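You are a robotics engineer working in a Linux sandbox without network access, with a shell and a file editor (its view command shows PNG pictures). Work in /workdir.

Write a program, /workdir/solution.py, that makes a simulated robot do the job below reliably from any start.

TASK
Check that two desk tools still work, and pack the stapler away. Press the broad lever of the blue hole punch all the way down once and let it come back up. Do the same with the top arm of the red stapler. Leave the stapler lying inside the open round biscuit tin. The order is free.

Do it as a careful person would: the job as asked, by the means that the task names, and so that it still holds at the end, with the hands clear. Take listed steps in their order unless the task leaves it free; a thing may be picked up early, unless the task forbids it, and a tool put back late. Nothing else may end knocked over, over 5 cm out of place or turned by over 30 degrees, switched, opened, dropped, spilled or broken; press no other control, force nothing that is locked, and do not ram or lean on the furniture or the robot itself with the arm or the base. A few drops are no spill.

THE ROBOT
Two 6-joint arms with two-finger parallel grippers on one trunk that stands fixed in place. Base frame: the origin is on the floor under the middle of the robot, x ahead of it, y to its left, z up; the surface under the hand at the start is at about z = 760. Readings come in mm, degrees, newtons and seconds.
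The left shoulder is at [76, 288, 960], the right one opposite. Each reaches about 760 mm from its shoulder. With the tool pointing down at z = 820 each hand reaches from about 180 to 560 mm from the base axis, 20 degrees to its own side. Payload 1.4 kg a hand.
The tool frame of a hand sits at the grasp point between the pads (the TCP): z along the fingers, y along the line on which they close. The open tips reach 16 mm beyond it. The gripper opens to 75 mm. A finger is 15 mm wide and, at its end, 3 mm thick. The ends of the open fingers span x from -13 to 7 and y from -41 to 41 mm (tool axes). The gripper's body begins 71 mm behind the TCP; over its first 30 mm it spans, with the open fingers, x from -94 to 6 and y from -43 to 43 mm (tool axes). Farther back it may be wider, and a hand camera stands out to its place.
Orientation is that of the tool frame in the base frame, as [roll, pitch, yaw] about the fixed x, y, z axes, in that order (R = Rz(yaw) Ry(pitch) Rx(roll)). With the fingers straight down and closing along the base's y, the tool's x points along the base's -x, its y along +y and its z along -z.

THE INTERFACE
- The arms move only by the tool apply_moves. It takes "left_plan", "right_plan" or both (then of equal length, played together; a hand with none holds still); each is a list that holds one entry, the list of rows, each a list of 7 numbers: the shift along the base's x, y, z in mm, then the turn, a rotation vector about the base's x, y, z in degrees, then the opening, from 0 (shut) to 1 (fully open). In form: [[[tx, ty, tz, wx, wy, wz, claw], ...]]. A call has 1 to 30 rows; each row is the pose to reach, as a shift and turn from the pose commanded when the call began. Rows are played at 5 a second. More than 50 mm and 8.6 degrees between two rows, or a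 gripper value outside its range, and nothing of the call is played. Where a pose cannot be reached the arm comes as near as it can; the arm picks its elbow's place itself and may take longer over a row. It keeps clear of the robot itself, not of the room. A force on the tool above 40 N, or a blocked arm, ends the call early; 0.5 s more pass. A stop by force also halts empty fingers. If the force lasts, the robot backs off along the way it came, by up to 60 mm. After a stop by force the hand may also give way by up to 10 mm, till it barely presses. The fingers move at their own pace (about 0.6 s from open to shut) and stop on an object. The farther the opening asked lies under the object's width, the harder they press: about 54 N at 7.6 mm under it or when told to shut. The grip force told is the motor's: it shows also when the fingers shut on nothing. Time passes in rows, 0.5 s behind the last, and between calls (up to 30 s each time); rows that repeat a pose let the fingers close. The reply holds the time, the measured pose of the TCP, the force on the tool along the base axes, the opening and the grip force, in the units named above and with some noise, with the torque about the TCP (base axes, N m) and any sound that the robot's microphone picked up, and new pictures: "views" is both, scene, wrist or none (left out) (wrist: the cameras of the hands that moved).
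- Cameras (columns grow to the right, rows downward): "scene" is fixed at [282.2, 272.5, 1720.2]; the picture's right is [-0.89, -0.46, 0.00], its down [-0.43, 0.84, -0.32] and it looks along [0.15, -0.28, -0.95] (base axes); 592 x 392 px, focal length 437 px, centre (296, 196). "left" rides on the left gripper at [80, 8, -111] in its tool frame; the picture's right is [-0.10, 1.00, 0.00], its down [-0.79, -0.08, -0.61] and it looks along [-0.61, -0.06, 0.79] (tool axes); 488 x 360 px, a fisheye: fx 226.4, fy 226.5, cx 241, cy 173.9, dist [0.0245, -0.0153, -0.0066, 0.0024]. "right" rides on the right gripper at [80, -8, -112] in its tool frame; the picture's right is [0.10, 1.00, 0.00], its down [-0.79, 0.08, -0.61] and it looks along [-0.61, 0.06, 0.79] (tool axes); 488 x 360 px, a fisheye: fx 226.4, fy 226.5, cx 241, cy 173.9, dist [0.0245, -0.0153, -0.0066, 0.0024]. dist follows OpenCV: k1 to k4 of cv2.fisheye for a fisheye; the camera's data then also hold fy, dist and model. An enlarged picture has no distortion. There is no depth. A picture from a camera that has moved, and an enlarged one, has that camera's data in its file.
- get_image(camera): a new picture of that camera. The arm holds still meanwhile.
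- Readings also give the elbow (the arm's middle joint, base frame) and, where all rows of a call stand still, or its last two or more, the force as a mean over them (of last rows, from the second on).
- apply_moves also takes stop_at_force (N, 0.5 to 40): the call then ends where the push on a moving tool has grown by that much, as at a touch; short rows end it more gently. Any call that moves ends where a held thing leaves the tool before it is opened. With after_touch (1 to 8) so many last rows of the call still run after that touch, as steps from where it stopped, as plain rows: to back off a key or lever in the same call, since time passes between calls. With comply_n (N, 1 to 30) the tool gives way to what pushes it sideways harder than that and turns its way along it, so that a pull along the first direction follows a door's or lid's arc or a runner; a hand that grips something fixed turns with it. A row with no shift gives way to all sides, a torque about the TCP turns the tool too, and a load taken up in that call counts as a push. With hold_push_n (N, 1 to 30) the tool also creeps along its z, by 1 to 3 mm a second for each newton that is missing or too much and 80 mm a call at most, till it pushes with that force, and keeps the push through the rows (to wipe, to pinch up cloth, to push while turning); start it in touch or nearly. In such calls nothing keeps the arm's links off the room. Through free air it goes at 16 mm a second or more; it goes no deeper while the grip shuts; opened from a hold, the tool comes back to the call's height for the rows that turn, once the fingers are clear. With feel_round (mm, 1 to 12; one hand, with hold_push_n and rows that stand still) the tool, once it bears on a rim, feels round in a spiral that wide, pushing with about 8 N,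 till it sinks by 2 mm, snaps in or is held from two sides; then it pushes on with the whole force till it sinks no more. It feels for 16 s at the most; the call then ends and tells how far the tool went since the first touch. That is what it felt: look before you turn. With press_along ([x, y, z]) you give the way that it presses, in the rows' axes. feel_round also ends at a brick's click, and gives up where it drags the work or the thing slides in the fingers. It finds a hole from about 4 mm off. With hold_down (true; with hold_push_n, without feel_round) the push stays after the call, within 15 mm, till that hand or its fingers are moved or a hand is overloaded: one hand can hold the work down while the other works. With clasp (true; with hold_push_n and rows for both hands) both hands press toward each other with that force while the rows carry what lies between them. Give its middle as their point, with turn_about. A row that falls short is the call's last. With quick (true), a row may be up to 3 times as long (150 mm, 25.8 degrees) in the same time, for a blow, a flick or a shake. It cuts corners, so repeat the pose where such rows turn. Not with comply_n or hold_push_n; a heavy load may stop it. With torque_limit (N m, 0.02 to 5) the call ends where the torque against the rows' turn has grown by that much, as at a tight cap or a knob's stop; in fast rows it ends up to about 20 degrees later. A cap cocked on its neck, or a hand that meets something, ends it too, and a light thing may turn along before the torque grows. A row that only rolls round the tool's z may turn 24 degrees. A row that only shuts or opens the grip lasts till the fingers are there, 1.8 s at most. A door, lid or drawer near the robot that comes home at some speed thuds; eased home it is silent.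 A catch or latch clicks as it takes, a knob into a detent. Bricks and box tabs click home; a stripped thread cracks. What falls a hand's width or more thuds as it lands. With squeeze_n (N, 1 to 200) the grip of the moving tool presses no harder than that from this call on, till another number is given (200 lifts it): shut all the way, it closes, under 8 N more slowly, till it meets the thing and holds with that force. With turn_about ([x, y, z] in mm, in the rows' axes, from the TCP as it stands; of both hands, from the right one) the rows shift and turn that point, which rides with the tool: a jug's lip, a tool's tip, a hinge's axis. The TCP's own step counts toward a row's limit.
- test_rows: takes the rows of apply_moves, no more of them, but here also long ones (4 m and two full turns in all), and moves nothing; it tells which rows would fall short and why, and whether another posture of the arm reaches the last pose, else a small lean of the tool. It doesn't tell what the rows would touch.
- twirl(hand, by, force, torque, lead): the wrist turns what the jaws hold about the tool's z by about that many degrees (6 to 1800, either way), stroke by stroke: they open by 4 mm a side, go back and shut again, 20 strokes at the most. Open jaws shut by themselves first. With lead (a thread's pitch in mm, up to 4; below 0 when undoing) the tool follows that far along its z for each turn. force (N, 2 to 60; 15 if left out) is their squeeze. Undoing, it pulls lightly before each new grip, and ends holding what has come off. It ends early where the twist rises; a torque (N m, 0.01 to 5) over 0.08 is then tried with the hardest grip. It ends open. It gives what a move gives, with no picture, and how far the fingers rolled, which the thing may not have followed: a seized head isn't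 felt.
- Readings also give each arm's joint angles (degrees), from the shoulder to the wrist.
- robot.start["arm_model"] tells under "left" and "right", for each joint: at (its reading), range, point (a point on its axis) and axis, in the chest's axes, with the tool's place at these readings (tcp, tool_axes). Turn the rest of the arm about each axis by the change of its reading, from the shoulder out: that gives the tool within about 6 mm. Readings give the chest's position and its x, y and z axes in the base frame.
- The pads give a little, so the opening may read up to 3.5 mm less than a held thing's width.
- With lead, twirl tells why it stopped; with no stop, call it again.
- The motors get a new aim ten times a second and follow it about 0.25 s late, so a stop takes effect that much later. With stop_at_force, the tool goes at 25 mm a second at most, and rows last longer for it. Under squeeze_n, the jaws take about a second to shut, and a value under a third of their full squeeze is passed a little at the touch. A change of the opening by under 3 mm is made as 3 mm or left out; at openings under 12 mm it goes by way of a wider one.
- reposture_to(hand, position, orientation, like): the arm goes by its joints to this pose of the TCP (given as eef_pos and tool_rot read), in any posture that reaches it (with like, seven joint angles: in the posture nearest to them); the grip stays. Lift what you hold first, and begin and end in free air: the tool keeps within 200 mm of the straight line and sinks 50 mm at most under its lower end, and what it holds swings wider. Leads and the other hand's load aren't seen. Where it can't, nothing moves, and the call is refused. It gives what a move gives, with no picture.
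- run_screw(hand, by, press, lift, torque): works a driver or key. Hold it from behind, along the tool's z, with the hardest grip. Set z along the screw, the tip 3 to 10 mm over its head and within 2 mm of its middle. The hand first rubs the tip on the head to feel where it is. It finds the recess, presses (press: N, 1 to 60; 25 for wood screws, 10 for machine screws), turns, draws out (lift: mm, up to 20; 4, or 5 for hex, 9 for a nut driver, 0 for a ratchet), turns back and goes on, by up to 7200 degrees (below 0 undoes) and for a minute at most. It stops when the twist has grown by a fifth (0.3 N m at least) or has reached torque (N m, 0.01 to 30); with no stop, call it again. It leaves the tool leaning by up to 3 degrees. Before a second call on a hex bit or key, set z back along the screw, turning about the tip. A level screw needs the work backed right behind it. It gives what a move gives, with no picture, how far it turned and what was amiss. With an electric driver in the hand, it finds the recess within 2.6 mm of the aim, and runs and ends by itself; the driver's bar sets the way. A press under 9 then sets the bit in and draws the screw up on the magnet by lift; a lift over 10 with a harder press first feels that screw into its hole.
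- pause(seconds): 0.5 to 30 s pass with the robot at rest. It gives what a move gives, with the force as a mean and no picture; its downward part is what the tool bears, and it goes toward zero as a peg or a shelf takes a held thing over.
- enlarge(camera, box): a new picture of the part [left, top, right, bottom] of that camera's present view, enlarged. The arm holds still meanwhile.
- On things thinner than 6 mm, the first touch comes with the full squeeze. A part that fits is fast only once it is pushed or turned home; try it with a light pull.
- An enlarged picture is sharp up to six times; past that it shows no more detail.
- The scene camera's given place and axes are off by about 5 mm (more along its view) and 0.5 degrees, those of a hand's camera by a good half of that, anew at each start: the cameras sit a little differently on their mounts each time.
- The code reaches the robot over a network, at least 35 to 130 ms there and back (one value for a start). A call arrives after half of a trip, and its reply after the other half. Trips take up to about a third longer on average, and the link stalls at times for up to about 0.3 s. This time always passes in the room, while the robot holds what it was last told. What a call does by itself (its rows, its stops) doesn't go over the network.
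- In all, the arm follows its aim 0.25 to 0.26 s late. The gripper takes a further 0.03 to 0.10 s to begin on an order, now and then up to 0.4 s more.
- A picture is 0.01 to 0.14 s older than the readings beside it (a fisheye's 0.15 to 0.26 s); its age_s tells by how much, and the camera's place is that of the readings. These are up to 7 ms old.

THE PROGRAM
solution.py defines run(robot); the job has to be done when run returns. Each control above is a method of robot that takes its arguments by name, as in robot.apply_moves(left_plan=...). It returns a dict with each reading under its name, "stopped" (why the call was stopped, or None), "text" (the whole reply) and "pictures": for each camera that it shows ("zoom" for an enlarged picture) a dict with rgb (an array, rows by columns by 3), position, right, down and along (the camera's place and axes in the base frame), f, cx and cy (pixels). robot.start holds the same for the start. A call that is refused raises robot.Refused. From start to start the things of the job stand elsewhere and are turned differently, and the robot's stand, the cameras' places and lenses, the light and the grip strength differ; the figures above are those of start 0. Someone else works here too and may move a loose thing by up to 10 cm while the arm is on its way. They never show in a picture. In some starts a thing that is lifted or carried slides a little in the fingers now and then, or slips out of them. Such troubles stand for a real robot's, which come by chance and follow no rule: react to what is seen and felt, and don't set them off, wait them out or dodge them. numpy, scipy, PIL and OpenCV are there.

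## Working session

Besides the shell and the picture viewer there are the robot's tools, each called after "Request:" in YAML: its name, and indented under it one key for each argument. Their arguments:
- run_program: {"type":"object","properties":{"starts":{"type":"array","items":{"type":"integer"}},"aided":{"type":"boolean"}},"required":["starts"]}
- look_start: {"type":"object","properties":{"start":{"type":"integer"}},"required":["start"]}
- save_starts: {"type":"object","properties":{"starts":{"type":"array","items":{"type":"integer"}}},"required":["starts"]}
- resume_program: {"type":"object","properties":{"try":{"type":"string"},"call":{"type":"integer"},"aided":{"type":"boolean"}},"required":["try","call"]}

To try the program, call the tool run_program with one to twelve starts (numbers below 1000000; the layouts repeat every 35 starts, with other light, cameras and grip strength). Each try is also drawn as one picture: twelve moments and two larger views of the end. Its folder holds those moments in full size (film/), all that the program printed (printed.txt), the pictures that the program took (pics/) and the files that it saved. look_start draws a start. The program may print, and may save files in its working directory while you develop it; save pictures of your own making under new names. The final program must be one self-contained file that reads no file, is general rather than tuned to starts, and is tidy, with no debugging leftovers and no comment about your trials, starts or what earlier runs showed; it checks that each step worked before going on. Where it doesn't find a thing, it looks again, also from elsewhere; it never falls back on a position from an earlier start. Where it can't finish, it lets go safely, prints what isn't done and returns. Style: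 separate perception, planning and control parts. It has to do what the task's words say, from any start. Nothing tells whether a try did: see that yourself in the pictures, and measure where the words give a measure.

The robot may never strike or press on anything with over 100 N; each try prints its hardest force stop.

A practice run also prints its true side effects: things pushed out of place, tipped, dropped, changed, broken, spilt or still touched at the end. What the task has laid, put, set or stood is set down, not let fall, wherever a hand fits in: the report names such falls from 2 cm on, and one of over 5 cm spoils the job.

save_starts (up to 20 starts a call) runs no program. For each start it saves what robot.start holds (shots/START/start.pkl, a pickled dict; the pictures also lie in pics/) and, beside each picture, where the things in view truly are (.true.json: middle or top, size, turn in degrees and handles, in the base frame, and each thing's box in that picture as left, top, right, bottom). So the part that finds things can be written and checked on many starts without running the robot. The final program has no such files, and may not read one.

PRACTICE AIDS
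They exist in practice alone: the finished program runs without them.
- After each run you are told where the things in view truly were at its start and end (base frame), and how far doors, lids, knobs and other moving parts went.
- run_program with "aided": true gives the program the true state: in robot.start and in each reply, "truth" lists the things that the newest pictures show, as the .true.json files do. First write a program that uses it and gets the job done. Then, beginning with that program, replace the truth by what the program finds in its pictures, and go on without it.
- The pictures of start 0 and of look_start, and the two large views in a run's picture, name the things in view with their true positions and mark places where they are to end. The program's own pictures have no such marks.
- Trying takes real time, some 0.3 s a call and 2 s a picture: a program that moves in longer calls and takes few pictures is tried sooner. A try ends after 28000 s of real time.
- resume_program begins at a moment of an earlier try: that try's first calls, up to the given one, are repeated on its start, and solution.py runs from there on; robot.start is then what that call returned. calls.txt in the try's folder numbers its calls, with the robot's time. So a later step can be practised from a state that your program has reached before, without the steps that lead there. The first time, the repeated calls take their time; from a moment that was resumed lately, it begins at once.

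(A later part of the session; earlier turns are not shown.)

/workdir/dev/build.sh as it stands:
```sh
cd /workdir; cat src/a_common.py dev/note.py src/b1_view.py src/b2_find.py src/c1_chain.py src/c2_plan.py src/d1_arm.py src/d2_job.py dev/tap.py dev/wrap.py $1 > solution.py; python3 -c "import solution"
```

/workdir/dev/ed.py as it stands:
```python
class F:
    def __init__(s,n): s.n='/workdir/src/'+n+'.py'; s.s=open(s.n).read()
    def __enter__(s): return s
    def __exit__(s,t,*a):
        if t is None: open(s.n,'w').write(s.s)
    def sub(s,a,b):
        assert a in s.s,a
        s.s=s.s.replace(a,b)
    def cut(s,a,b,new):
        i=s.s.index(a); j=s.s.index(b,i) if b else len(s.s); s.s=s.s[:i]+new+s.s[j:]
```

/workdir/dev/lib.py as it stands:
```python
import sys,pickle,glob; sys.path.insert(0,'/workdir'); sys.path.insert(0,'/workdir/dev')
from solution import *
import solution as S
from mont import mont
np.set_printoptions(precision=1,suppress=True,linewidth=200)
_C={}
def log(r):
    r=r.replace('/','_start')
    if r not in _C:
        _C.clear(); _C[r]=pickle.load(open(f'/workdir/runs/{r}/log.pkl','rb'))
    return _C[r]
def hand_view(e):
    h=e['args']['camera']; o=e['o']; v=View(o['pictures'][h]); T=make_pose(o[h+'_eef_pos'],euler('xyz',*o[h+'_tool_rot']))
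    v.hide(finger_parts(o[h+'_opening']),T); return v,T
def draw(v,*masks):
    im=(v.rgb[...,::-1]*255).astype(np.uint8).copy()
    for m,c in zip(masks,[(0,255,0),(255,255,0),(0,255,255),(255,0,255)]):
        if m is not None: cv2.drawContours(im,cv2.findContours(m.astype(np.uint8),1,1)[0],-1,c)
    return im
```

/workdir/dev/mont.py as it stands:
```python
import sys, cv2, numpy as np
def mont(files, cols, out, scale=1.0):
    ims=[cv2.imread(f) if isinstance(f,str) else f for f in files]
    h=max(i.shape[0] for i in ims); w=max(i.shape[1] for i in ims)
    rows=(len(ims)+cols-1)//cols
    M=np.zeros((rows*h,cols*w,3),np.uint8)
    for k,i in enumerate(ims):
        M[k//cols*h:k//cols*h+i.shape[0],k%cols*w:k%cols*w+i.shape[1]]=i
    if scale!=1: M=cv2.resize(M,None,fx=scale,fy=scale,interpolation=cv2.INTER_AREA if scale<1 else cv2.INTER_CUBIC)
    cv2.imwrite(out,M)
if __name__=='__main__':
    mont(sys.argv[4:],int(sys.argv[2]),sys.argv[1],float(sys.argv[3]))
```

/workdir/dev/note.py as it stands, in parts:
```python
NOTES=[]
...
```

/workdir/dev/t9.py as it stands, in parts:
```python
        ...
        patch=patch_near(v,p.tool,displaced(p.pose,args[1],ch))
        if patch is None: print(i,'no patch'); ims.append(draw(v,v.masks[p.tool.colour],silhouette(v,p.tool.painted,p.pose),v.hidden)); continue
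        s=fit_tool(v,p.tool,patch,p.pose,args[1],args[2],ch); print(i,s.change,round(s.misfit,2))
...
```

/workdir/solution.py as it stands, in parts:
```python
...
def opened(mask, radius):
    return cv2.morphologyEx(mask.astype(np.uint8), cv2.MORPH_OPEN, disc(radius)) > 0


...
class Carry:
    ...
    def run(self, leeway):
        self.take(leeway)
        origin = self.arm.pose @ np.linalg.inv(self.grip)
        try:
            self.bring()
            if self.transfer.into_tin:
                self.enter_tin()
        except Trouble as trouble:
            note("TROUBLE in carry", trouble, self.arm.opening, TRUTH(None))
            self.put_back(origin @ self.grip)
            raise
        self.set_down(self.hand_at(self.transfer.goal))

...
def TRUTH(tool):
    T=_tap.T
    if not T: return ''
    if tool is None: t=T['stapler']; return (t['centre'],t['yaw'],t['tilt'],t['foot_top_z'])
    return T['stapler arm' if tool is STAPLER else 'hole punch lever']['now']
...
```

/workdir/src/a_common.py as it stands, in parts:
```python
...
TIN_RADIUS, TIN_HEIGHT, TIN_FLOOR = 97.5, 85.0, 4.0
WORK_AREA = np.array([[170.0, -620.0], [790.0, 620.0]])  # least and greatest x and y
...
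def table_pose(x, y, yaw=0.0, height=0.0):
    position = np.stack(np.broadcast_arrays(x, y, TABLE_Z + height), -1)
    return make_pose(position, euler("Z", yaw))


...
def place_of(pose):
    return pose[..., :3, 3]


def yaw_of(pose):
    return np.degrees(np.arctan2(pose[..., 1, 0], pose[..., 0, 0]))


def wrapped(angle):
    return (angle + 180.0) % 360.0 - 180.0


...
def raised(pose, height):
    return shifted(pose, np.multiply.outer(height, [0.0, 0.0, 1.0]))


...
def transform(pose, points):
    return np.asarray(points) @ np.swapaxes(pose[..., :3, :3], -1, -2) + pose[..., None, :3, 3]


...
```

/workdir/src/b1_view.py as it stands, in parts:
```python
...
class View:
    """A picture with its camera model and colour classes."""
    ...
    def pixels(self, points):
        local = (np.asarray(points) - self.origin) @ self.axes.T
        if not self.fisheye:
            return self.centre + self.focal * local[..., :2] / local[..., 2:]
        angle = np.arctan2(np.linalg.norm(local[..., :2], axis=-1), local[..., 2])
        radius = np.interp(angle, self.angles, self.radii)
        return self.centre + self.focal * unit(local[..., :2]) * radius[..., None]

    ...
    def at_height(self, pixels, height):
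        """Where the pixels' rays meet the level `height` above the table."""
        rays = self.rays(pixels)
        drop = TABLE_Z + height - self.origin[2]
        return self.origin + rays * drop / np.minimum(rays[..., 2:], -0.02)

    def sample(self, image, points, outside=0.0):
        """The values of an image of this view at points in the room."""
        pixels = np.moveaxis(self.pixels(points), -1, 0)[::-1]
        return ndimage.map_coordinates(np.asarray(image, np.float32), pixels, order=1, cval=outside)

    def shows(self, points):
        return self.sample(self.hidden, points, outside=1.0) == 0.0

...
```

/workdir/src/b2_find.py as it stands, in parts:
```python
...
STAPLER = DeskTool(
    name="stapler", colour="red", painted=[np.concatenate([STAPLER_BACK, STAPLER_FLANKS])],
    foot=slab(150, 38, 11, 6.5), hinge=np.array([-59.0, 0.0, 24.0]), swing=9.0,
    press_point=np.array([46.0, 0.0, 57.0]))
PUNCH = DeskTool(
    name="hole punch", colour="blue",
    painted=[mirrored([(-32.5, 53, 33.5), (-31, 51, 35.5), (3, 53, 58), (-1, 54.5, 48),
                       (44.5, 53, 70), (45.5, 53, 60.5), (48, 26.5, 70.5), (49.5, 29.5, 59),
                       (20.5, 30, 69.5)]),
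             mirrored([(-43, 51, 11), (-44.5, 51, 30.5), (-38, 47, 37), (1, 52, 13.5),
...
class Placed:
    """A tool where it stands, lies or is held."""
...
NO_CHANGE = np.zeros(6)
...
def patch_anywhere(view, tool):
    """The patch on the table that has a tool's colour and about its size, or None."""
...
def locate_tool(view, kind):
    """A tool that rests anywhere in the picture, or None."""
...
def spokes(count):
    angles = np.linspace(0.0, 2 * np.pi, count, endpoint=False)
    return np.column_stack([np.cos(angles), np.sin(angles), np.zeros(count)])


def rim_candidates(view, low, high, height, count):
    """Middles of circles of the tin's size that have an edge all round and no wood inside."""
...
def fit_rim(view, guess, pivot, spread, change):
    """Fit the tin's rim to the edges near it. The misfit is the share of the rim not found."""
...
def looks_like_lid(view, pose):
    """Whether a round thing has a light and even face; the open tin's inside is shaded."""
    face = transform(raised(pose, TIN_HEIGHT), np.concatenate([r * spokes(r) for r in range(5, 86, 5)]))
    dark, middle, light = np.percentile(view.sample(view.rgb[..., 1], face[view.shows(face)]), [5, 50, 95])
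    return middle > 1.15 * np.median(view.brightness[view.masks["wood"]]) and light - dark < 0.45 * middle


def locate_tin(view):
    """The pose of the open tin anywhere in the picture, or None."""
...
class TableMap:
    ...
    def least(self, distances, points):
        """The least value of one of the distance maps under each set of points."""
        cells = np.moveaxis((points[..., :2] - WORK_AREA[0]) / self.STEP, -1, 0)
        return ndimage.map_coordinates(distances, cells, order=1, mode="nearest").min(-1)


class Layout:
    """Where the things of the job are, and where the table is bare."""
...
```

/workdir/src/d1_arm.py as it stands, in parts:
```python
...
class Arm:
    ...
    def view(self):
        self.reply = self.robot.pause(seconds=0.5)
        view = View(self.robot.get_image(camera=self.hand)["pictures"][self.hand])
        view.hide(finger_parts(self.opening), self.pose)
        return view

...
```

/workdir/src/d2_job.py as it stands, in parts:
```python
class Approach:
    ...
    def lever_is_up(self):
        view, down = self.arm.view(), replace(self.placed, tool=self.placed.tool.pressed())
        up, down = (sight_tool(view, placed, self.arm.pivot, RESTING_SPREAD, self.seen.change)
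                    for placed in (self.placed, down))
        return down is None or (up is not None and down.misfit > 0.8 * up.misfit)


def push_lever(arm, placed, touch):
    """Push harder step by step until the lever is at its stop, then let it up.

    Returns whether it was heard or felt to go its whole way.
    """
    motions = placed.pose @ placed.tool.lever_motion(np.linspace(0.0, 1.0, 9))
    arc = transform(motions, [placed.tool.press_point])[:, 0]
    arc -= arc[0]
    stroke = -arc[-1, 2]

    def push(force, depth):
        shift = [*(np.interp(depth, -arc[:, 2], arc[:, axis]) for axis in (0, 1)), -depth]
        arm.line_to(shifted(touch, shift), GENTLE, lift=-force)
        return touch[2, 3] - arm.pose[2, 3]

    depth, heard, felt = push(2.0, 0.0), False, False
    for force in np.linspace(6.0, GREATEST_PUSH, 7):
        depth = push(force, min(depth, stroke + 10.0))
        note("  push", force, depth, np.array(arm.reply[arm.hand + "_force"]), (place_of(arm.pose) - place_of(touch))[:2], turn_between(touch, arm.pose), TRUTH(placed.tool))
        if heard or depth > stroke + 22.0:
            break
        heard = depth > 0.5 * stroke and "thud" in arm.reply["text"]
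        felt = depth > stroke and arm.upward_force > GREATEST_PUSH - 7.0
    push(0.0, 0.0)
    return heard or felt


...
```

```bash
cd /workdir/dev && cat > t22.py <<'E'
from lib import *
import json
from multiprocessing import Pool
def scenes():
    out=[];TR={}
    for d in sorted(glob.glob('/workdir/shots/*'),key=lambda d:int(d.split('/')[-1])):
        n=int(d.split('/')[-1])
        for f in glob.glob(d+'/pics/*.true.json'):
            j=json.load(open(f)); j=j if isinstance(j,list) else next(v for v in j.values() if isinstance(v,list))
            for t in j: TR.setdefault(n%35,{})[t['name']]=t
        out.append(('s%d'%n,n,pickle.load(open(d+'/start.pkl','rb'))['pictures']['scene']))
    seen=set()
    for r in sorted(glob.glob('/workdir/runs/0*'))[::-1]:
        n=int(r.split('start')[-1])
        if n in seen: continue
        try: L=log(r.split('/')[-1]); es=[e for e in L if e['name']=='get_image' and e['args']['camera']=='scene']
        except Exception: continue
        if es:
            seen.add(n); out.append(('r%d'%n,n,es[0]['o']['pictures']['scene']))
    return [(a,b,c,TR[b%35]) for a,b,c in out]
def one(a):
    name,n,pic,T=a; v=View(pic); tin=np.array(T['biscuit tin']['centre']); lev=np.array(T['hole punch lever']['centre']); lid=lev+[-10,480,-41]
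    spread = np.array([10.0, 10.0, 10.0, .5,.5, 0.1]); rows=[]
    for x,y,z in rim_candidates(v,*WORK_AREA,TIN_HEIGHT,5):
        g=table_pose(x,y); s=fit_rim(v,g,raised(g,TIN_HEIGHT),spread,NO_CHANGE)
        face = transform(raised(s.pose, TIN_HEIGHT), np.concatenate([r * spokes(r) for r in range(5, 86, 5)]))
        if not v.shows(face).any(): continue
        d,m,l=np.percentile(v.sample(v.rgb[..., 1], face[v.shows(face)]), [5, 50, 95]); w=np.median(v.brightness[v.masks["wood"]])
        c=place_of(raised(s.pose,85)); px=v.pixels(c)
        kind='tin' if np.hypot(*(v.at_height(px,85)-tin)[:2])<30 else 'lid' if np.hypot(*(v.at_height(px,20)-lid)[:2])<50 else 'other'
        rows.append((name,kind,s.misfit,m,w,(l-d)/m,looks_like_lid(v,s.pose)))
    p=locate_tin(v)
    return rows,(name,None if p is None else np.hypot(*(place_of(p)-tin)[:2]))
if __name__=='__main__':
    import os
    if not os.path.exists('scenes.pkl'): pickle.dump(scenes(),open('scenes.pkl','wb'))
    A=pickle.load(open('scenes.pkl','rb'))
    with Pool(4) as P: R=P.map(one,A)
    print(len(A),'none:',[r[1][0] for r in R if r[1][1] is None],'wrong:',[(r[1][0],round(r[1][1])) for r in R if r[1][1] and r[1][1]>28])
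    print('err',np.percentile([r[1][1] for r in R if r[1][1] and r[1][1]<40],[50,90,100]))
    rows=sum([r[0] for r in R],[])
    for k in('tin','lid','other'):
        X=np.array([(r[2],r[3]/r[4],r[3],r[4],r[5]) for r in rows if r[1]==k and r[2]<0.7]); print(k,len(X))
        if len(X): print(np.percentile(X,[0,5,50,95,100],axis=0).T.round(2).tolist())
    print([(r[0],r[1],*np.round(r[2:6],2).tolist()) for r in rows if r[2]<0.7 and (r[1]=='tin')==r[6]])
E
nproc; time python3 t22.py
```

```text
2
158 none: ['s291', 'r81'] wrong: []
err [ 6.9 12.3 21.9]
tin 189
[[0.0, 0.12, 0.28, 0.67, 0.69], [0.57, 0.73, 0.85, 1.06, 1.41], [0.3, 0.38, 0.5, 0.78, 0.99], [0.42, 0.49, 0.59, 0.73, 0.87], [0.25, 0.33, 0.68, 0.9, 1.33]]
lid 106
[[0.08, 0.28, 0.47, 0.66, 0.69], [0.4, 0.52, 1.42, 1.58, 1.69], [0.17, 0.27, 0.86, 0.99, 1.0], [0.42, 0.49, 0.59, 0.73, 0.82], [0.01, 0.04, 0.18, 2.5, 2.92]]
other 27
[[0.55, 0.6, 0.66, 0.69, 0.69], [0.32, 0.48, 0.8, 1.34, 1.38], [0.21, 0.26, 0.47, 0.89, 0.91], [0.42, 0.46, 0.57, 0.68, 0.73], [0.48, 0.71, 0.96, 1.2, 1.97]]
[('s1', 'lid', 0.49, 0.78, 0.57, 0.92), ('s4', 'lid', 0.44, 0.67, 0.51, 0.93), ('s5', 'lid', 0.57, 0.82, 0.52, 0.86), ('s5', 'other', 0.64, 0.45, 0.52, 1.15), ('s9', 'lid', 0.61, 0.67, 0.53, 1.08), ('s10', 'lid', 0.66, 0.71, 0.47, 0.9), ('s13', 'lid', 0.44, 0.27, 0.56, 2.47), ('s14', 'lid', 0.69, 0.87, 0.62, 0.81), ('s17', 'lid', 0.53, 0.26, 0.55, 2.72), ('s19', 'lid', 0.66, 0.75, 0.55, 1.01), ('s176', 'lid', 0.5, 0.26, 0.61, 2.51), ('s177', 'lid', 0.53, 0.49, 0.58, 1.54), ('s177', 'other', 0.66, 0.46, 0.58, 1.13), ('s179', 'other', 0.69, 0.6, 0.45, 1.11), ('s182', 'lid', 0.56, 0.95, 0.64, 0.76), ('s184', 'other', 0.69, 0.52, 0.57, 0.86), ('s186', 'lid', 0.56, 0.83, 0.57, 0.85), ('s189', 'lid', 0.37, 0.83, 0.62, 0.79), ('s192', 'lid',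 0.65, 0.31, 0.58, 2.55), ('s193', 'other', 0.55, 0.38, 0.5, 1.06), ('s210', 'other', 0.64, 0.42, 0.55, 1.07), ('s211', 'lid', 0.68, 0.74, 0.49, 0.85), ('s215', 'lid', 0.44, 0.78, 0.49, 0.62), ('s217', 'lid', 0.63, 0.79, 0.59, 0.82), ('s218', 'other', 0.68, 0.4, 0.53, 0.97), ('s218', 'lid', 0.63, 0.62, 0.53, 1.03), ('s220', 'lid', 0.67, 0.83, 0.57, 0.86), ('s221', 'lid', 0.6, 0.99, 0.8, 0.55), ('s222', 'lid', 0.66, 0.81, 0.54, 0.84), ('s226', 'lid', 0.65, 0.27, 0.52, 2.52), ('s229', 'other', 0.69, 0.44, 0.56, 0.7), ('s245', 'lid', 0.58, 0.66, 0.52, 1.04), ('s246', 'other', 0.6, 0.91, 0.66, 0.86), ('s247', 'lid', 0.43, 0.65, 0.52, 0.98), ('s253', 'lid', 0.59, 0.9, 0.56, 0.84), ('s254', 'lid', 0.66, 0.94, 0.62, 0.63), ('s255', 'other', 0.6, 0.35, 0.51, 1.17), ('s255', 'lid', 0.68, 0.23, 0.51, 2.92), ('s261', 'lid', 0.56, 0.75, 0.53, 0.9), ('s262', 'other', 0.68, 0.29, 0.42, 1.12), ('s262', 'lid', 0.65, 0.17, 0.42, 2.77), ('s263', 'lid', 0.65, 0.82, 0.6, 0.95), ('s281', 'other', 0.67, 0.88, 0.68, 0.92), ('s283', 'lid', 0.63, 0.74, 0.57, 0.94), ('s289', 'other', 0.6, 0.46, 0.59, 0.92), ('s292', 'lid', 0.55, 0.26, 0.5, 2.45), ('s296', 'lid', 0.67, 0.85, 0.56, 0.87), ('s298', 'other', 0.66, 0.21, 0.67, 1.97), ('s299', 'other', 0.61, 0.42, 0.57, 1.22), ('r82', 'other', 0.67, 0.89, 0.67, 0.91), ('r80', 'other', 0.68, 0.51, 0.64, 1.05), ('r77', 'other', 0.65, 0.56, 0.67, 1.02), ('r76', 'other', 0.68, 0.32, 0.6, 0.96), ('r74', 'other', 0.61, 0.54, 0.64, 0.78), ('r71', 'other', 0.67, 0.25, 0.55, 1.16), ('r70', 'other', 0.69, 0.64, 0.73, 0.73), ('r54', 'other', 0.66, 0.49, 0.61, 0.87), ('r19', 'other', 0.66, 0.5, 0.66, 0.94), ('r8', 'other', 0.67, 0.57, 0.53, 0.8), ('r10', 'other', 0.64, 0.47, 0.53, 0.87), ('r0', 'other', 0.68, 0.47, 0.55, 0.48)]
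real	0m49.172s
user	1m32.049s
sys	0m2.162s
```

```bash
cd /workdir/dev && python3 - <<'E'
from ed import *
with F('b2_find') as f:
    if 'min(1.15' not in f.s:
        f.sub('''    return middle > 1.15 * np.median(view.brightness[view.masks["wood"]]) and light - dark < 0.45 * middle
''','''    wood = np.median(view.brightness[view.masks["wood"]])
    return middle > min(1.15 * wood, 0.9) and light - dark < 0.45 * middle
''')
with F('d2_job') as f:
    if '0.65 * up' not in f.s:
        f.sub("0.8 * up.misfit","0.65 * up.misfit")
        f.sub('''    depth, heard, felt = push(2.0, 0.0), False, False
''','''    depth, heard, felt = push(2.0, 0.0), False, False
    bottom = stroke + min(depth, 0.0)
''')
        f.sub("felt = depth > stroke and","felt = depth > bottom and")
E
sh build.sh; cat > t23.py <<'E'
from lib import *
from multiprocessing import Pool
def one(a):
    name,n,pic,T=a; v=View(pic); out={}; P={}
    lev=np.array(T['hole punch lever']['centre'])
    for kind,c,yaw in ((PUNCH,lev+[10,0,0],180),(STAPLER,np.array(T['stapler']['centre']),T['stapler']['yaw']+180)):
        patch=patch_anywhere(v,kind)
        if patch is None: out[kind.name]='no patch'; continue
        m=v.at_height(np.argwhere(patch).mean(0)[::-1],45.0)
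        if np.hypot(*(m-c)[:2])>60: out[kind.name]='WRONG patch %s'%(m-c)[:2].round(); 
        p=locate_tool(v,kind)
        if p is None: out.setdefault(kind.name,'no fit'); continue
        e=np.hypot(*(place_of(p.pose)-c)[:2]); a=wrapped(yaw_of(p.pose)-yaw)
        if e>28 or abs(a)>8 or not p.tool.upright: out[kind.name]='BAD %.0f %.0f %s'%(e,a,p.tool.upright)
    tin=np.array(T['biscuit tin']['centre']); s=T['stapler']
    lay=Layout(v,Placed(PUNCH,table_pose(lev[0]+10,lev[1],180)),Placed(STAPLER,table_pose(*s['centre'][:2],s['yaw']+180)),table_pose(*tin[:2]))
    edge=[float(lay.table.least(lay.table.to_edge,np.array([[[lev[0]-90,lev[1]+dy,0]]]))[0]) for dy in (-150,0,150)]
    return name,out,edge
if __name__=='__main__':
    A=pickle.load(open('scenes.pkl','rb'))
    with Pool(2) as P: R=P.map(one,A)
    for k in 'rs': print(k,[(r[0],r[1]) for r in R if r[1] and r[0][0]==k and (k=='r' or 'BAD' in str(r[1]) or 'WRONG' in str(r[1]))])
    print('missed',[(r[0],*r[1].items()) for r in R if r[1] and 'no ' in str(r[1])])
    E=np.array([r[2] for r in R]); print(np.percentile(E,[0,5,50,95,100],axis=0).round().T.tolist())
    print([(r[0],np.round(r[2]).tolist()) for r in R if abs(np.array(r[2])-np.median(E,axis=0)).max()>25])
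E
time python3 t23.py
```

```text
r [('r86', {'stapler': 'no fit'}), ('r79', {'stapler': 'BAD 9 -176 True'}), ('r74', {'stapler': 'BAD 13 177 True'}), ('r71', {'stapler': 'BAD 9 179 True'}), ('r51', {'stapler': 'BAD 8 -176 True'}), ('r47', {'stapler': 'BAD 5 178 True'}), ('r9', {'stapler': 'BAD 19 -178 True'}), ('r8', {'stapler': 'BAD 3 178 True'}), ('r12', {'stapler': 'BAD 9 -177 True'}), ('r1', {'stapler': 'BAD 12 -178 True'})]
s [('s1', {'stapler': 'BAD 12 -178 True'}), ('s8', {'stapler': 'BAD 3 178 True'}), ('s9', {'stapler': 'BAD 19 -179 True'}), ('s12', {'stapler': 'BAD 9 -177 True'}), ('s184', {'stapler': 'BAD 3 -180 True'}), ('s190', {'stapler': 'BAD 12 -178 True'}), ('s212', {'stapler': 'BAD 7 -176 True'}), ('s215', {'stapler': 'BAD 5 180 True'}), ('s220', {'stapler': 'BAD 4 -177 True'}), ('s264', {'stapler': 'BAD 4 177 True'}), ('s287', {'stapler': 'BAD 6 -177 True'}), ('s294', {'stapler': 'BAD 9 178 True'}), ('s295', {'stapler': 'BAD 5 -176 True'})]
missed [('s6', ('stapler', 'no fit')), ('s13', ('stapler', 'no fit')), ('s14', ('stapler', 'no fit')), ('s181', ('stapler', 'no fit')), ('s251', ('stapler', 'no patch')), ('s256', ('stapler', 'no fit')), ('s259', ('stapler', 'no fit')), ('s288', ('stapler', 'no fit')), ('s296', ('stapler', 'no fit')), ('r86', ('stapler', 'no fit'))]
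[[13.0, 42.0, 55.0, 67.0, 88.0], [41.0, 46.0, 55.0, 68.0, 88.0], [-25.0, 8.0, 53.0, 70.0, 85.0]]
[('s3', [16.0, 52.0, 30.0]), ('s6', [49.0, 51.0, -13.0]), ('s7', [52.0, 55.0, 27.0]), ('s178', [29.0, 52.0, -25.0]), ('s182', [58.0, 61.0, 27.0]), ('s212', [50.0, 50.0, 1.0]), ('s213', [22.0, 55.0, 36.0]), ('s217', [52.0, 52.0, 0.0]), ('s248', [13.0, 55.0, 30.0]), ('s251', [44.0, 45.0, 9.0]), ('s252', [55.0, 49.0, 8.0]), ('s283', [20.0, 52.0, 31.0]), ('s286', [47.0, 48.0, 1.0]), ('r85', [71.0, 78.0, 84.0]), ('r82', [50.0, 47.0, 1.0]), ('r42', [76.0, 79.0, 82.0]), ('r17', [70.0, 76.0, 79.0]), ('r6', [50.0, 51.0, -13.0]), ('r14', [88.0, 88.0, 85.0])]
real	0m44.545s
user	1m26.782s
sys	0m0.409s
```

```bash
cd /workdir/dev && cat > t24.py <<'E'
from lib import *
from multiprocessing import Pool
def one(r):
    L=log(r); out=[]
    for i,e in enumerate(L):
        if e['name']!='enlarge' or 'stapler' not in e['T']: continue
        v=View(e['o']['pictures']['zoom']); t=e['T']['stapler']
        if np.abs(v.pixels(np.array(t['centre']))-v.size/2).max()>0.15*v.size[0] or t['tilt']>30: continue
        S.NOTES.clear(); p=locate_tool(v,STAPLER); m=[float(l.split()[-1]) for l in S.NOTES]
        if p is None: out.append((r,i,None,m)); continue
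        out.append((r,i,(np.hypot(*(place_of(p.pose)-t['centre'])[:2]),wrapped(yaw_of(p.pose)-t['yaw']-180),p.tool.upright,t['centre'][2]),m))
    return out
if __name__=='__main__':
    runs=[r.split('/')[-1] for r in sorted(sum([glob.glob('/workdir/runs/%s*'%a) for a in sys.argv[1:]],[]))]
    with Pool(2) as P: R=sum(P.map(one,runs),[])
    print(len(R)); print('none',[x for x in R if x[2] is None])
    R=[x for x in R if x[2]]
    print('bad',[x for x in R if abs(x[2][1])>6 or x[2][0]>25 or not x[2][2]])
    print('best',np.percentile([min(x[3]) for x in R],[50,90,100]))
    for x in sorted(R,key=lambda x:sorted(x[3])[1]/min(x[3]))[:14]: print(x[0],x[1],np.round(x[2]),x[3])
E
time python3 t24.py 009 010 011 015 018
```

```text
216
none []
bad []
best [0.3 0.4 0.8]
018_start84 116 [  6.   0.   1. 780.] [0.53, 0.38, 2.78, 3.06, 3.07, 2.49]
018_start82 145 [  5.   0.   1. 780.] [0.55, 0.39, 2.5, 2.33, 2.32, 2.52]
015_start50 100 [  4.  -1.   1. 776.] [1.1, 0.73, 2.4, 2.66, 2.57, 2.57]
015_start49 132 [  8.   0.   1. 780.] [0.29, 0.48, 2.34, 2.65, 2.88, 2.38]
018_start86 180 [  5.  -0.   1. 780.] [0.54, 0.32, 2.43, 2.76, 2.45, 2.52]
018_start81 147 [  2.  -1.   1. 780.] [0.27, 0.47, 2.66, 2.27, 2.23, 2.65]
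011_start16 178 [  2.   0.   1. 780.] [0.29, 0.51, 2.38, 2.49, 2.47, 2.41]
015_start50 154 [  3.  -0.   1. 780.] [0.73, 0.41, 2.34, 2.86, 2.51, 2.39]
010_start16 159 [  2.  -0.   1. 780.] [0.47, 0.26, 2.27, 2.52, 2.73, 3.13]
010_start39 213 [  2.  -1.   1. 780.] [0.64, 0.35, 2.44, 2.91, 2.86, 2.52]
010_start18 115 [ 10.  -1.   1. 780.] [0.27, 0.51, 2.86, 2.38, 2.36, 2.5]
015_start53 5 [  4.  -0.   1. 776.] [0.28, 0.53, 2.53, 2.28, 3.04, 2.43]
015_start46 118 [  7.   0.   1. 780.] [0.25, 0.49, 2.49, 2.52, 2.75, 2.51]
018_start80 159 [ 13.  -1.   1. 780.] [0.57, 0.29, 2.28, 2.52, 2.44, 2.3]
real	0m34.899s
user	1m0.364s
sys	0m0.951s
```

```bash
cd /workdir && cat > dev/final.py <<'E'
import re
parts=['a_common','b1_view','b2_find','c1_chain','c2_plan','d1_arm','d2_job']
s='\n\n\n'.join(open(f'/workdir/src/{p}.py').read().strip('\n') for p in parts)+'\n'
s=re.sub(r'(?m)^ *note\(.*\n','',s)
s=s.replace('except Trouble as trouble:\n            self.put_back','except Trouble:\n            self.put_back')
assert not re.search(r'note\(|TRUTH|truth|pickle|open\(',s.replace('opened(',''))
open('/workdir/solution.py','w').write(s)
L=s.split('\n'); print(len(L),'lines; over 100:',sum(len(l)>100 for l in L),'max',max(map(len,L)))
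import ast,collections
t=ast.parse(s); names=collections.Counter(re.findall(r'[A-Za-z_]\w*',s))
defs=[n.name for n in ast.walk(t) if isinstance(n,(ast.FunctionDef,ast.ClassDef))]+[n.id for n in ast.walk(t) if isinstance(n,ast.Name) and isinstance(n.ctx,ast.Store)]+[n.attr for n in ast.walk(t) if isinstance(n,ast.Attribute) and isinstance(n.ctx,ast.Store)]
print('unused',[d for d in set(defs) if names[d]<2])
for i,l in enumerate(L):
    if len(l)>100: print(i+1,l)
E
python3 dev/final.py; python3 -m pyflakes solution.py 2>&1 | head
```

```text
1297 lines; over 100: 27 max 111
unused []
289     (-71.5, 9, 26.5), (-72, 9, 37), (-67, 17, 29), (-68, 16.5, 35.5), (-1, 18.5, 41), (5.5, 17.5, 50.5),
360     mask = ndimage.binary_fill_holes(~opened(~opened(view.masks[tool.colour], 1), max(1, 3 * scale)))
371         if 0.25 < size < 1.8 and (middle[:2] > WORK_AREA[0]).all() and (middle[:2] < WORK_AREA[1]).all():
382         if nearby[patch].any() and 0.3 * (expected & ~view.hidden).sum() < patch.sum() < 3 * expected.sum():
397         return np.concatenate([outline_gaps(parts, pose, view.origin, rays) for parts, rays in outlines])
406         outlines.append(([tool.foot], view.rays(border_pixels(wood, around & ~view.hidden, most=120))))
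408     misfit = np.minimum(np.abs([4.0, *gaps(change)]), 4.0).mean() + 0.004 * ((change / spread)**2).sum()
423     _, (length, width), angle = cv2.minAreaRect(view.at_height(pixels, 45.0)[:, :2].astype(np.float32))
497         lines = transform(displaced(guess, pivot, change), rim[:, None] + steps[:, None] * ways[:, None])
509     face = transform(raised(pose, TIN_HEIGHT), np.concatenate([r * spokes(r) for r in range(5, 86, 5)]))
510     dark, middle, light = np.percentile(view.sample(view.rgb[..., 1], face[view.shows(face)]), [5, 50, 95])
532     starts = [np.array([*(rim - place_of(expected))[:2], rise, 0.0, 0.0, 0.0]) for rise in range(-10, 31, 10)
684         tips = transform(self.pose(angles[..., None, :] + nudge * np.eye(7, 6)), [FINGERTIP])[..., 0, 2]
691     sections = [(15, -8, 3, 2), (-3, -17, 6, 2), (-20, -28, 10, 2), (-40, -45, 17, 3), (-60, -90, 25, 4)]
735     return reach_cost(chain, raised(hand_poses, LOW_CARRY)) + shortfall(room, 28.0, 10.0, least=-6.0)
741         [-15.0, 0.0, 15.0] if stapler.upright else [-15.0], [0.0, 180.0], np.arange(-14.0, 36.0, 7.0)))
761         costs = (reach_cost(chain, raised(touches, LOW_CARRY)) + shortfall(room, 40.0, 10.0, least=0.0)
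826             rest = (holding_cost(other, spots[:, None] @ grips[useful], layout) + packing[useful]).min(1)
827             costs = taking + holding_cost(chain, spots[:, None] @ own, layout) + (spot_costs + rest)[:, None]
873     places = np.array([(x, side * y, TABLE_Z + 210.0) for x, y in ((400, 260), (400, 90), (490, 170))])
956             rows = np.column_stack([place_of(part) - place_of(self.aim), turn_between(self.aim, part),
960             self.aim = self.pose if self.reply["stopped"] else part[int(unreached[1]) - 1 if unreached else -1]
963                 raise Trouble(f"the {self.hand} arm stopped: {self.reply['stopped'] or 'out of reach'}")
983         up, down = (self.chain.within_reach(between(end, raised(end, max(0.0, TRAVEL_Z - end[2, 3]))))
1038         """Bring the open hand to `height` above a target. Returns the target as the arm reads it."""
1138         """Lift the stapler over its old place, and make sure that enough of it is in the fingers."""
1228         punch, stapler, tin = self.close_up(scene, PUNCH), self.close_up(scene, STAPLER), locate_tin(scene)
python3.13: No module named pyflakes
```

```bash
cd /workdir && python3 - <<'E'
import glob,re,numpy as np
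R=[];need=[]
for f in sorted(glob.glob('runs/0[01]*/notes.txt')):
    if int(f[5:8])<9: continue
    cur=[];th=False
    for l in open(f).read().split('\n')+['sight']:
        if 'thud' in l and cur: th=True
        m=re.match(r'\s*\d+\s+push (\S+) (\S+) \[([^\]]*)\].* (\S+)$',l)
        if m: cur.append((float(m[1]),float(m[2]),*map(float,m[3].split()),float(m[4])))
        elif cur and 'sight' in l:
            c=np.array(cur); top=c[:,5].max(); R.append((c[-1,0],c[-1,4]/c[-1,0],np.linalg.norm(c[-1,2:5])/c[-1,0],th,top)); need.append(c[c[:,5]>=top-0.05][0,0]); cur=[];th=False
R=np.array(R); print(len(R),'thud',R[:,3].mean(),'tops',np.unique(R[:,4],return_counts=True)); print(np.percentile(R[:,:3],[0,5,50,95,100],axis=0).round(2).T); print(np.unique(need,return_counts=True)); print(R[R[:,3]==0].round(2))
E
```

```text
90 thud 0.9888888888888889 tops (array([ 9., 16.]), array([45, 45]))
[[19.5  19.5  24.   24.   33.  ]
 [ 0.93  0.96  1.03  1.09  1.12]
 [ 0.93  0.97  1.03  1.09  1.13]]
(array([15. , 19.5, 24. ]), array([11, 73,  6]))
[[33.    1.03  1.03  0.    9.  ]]
```

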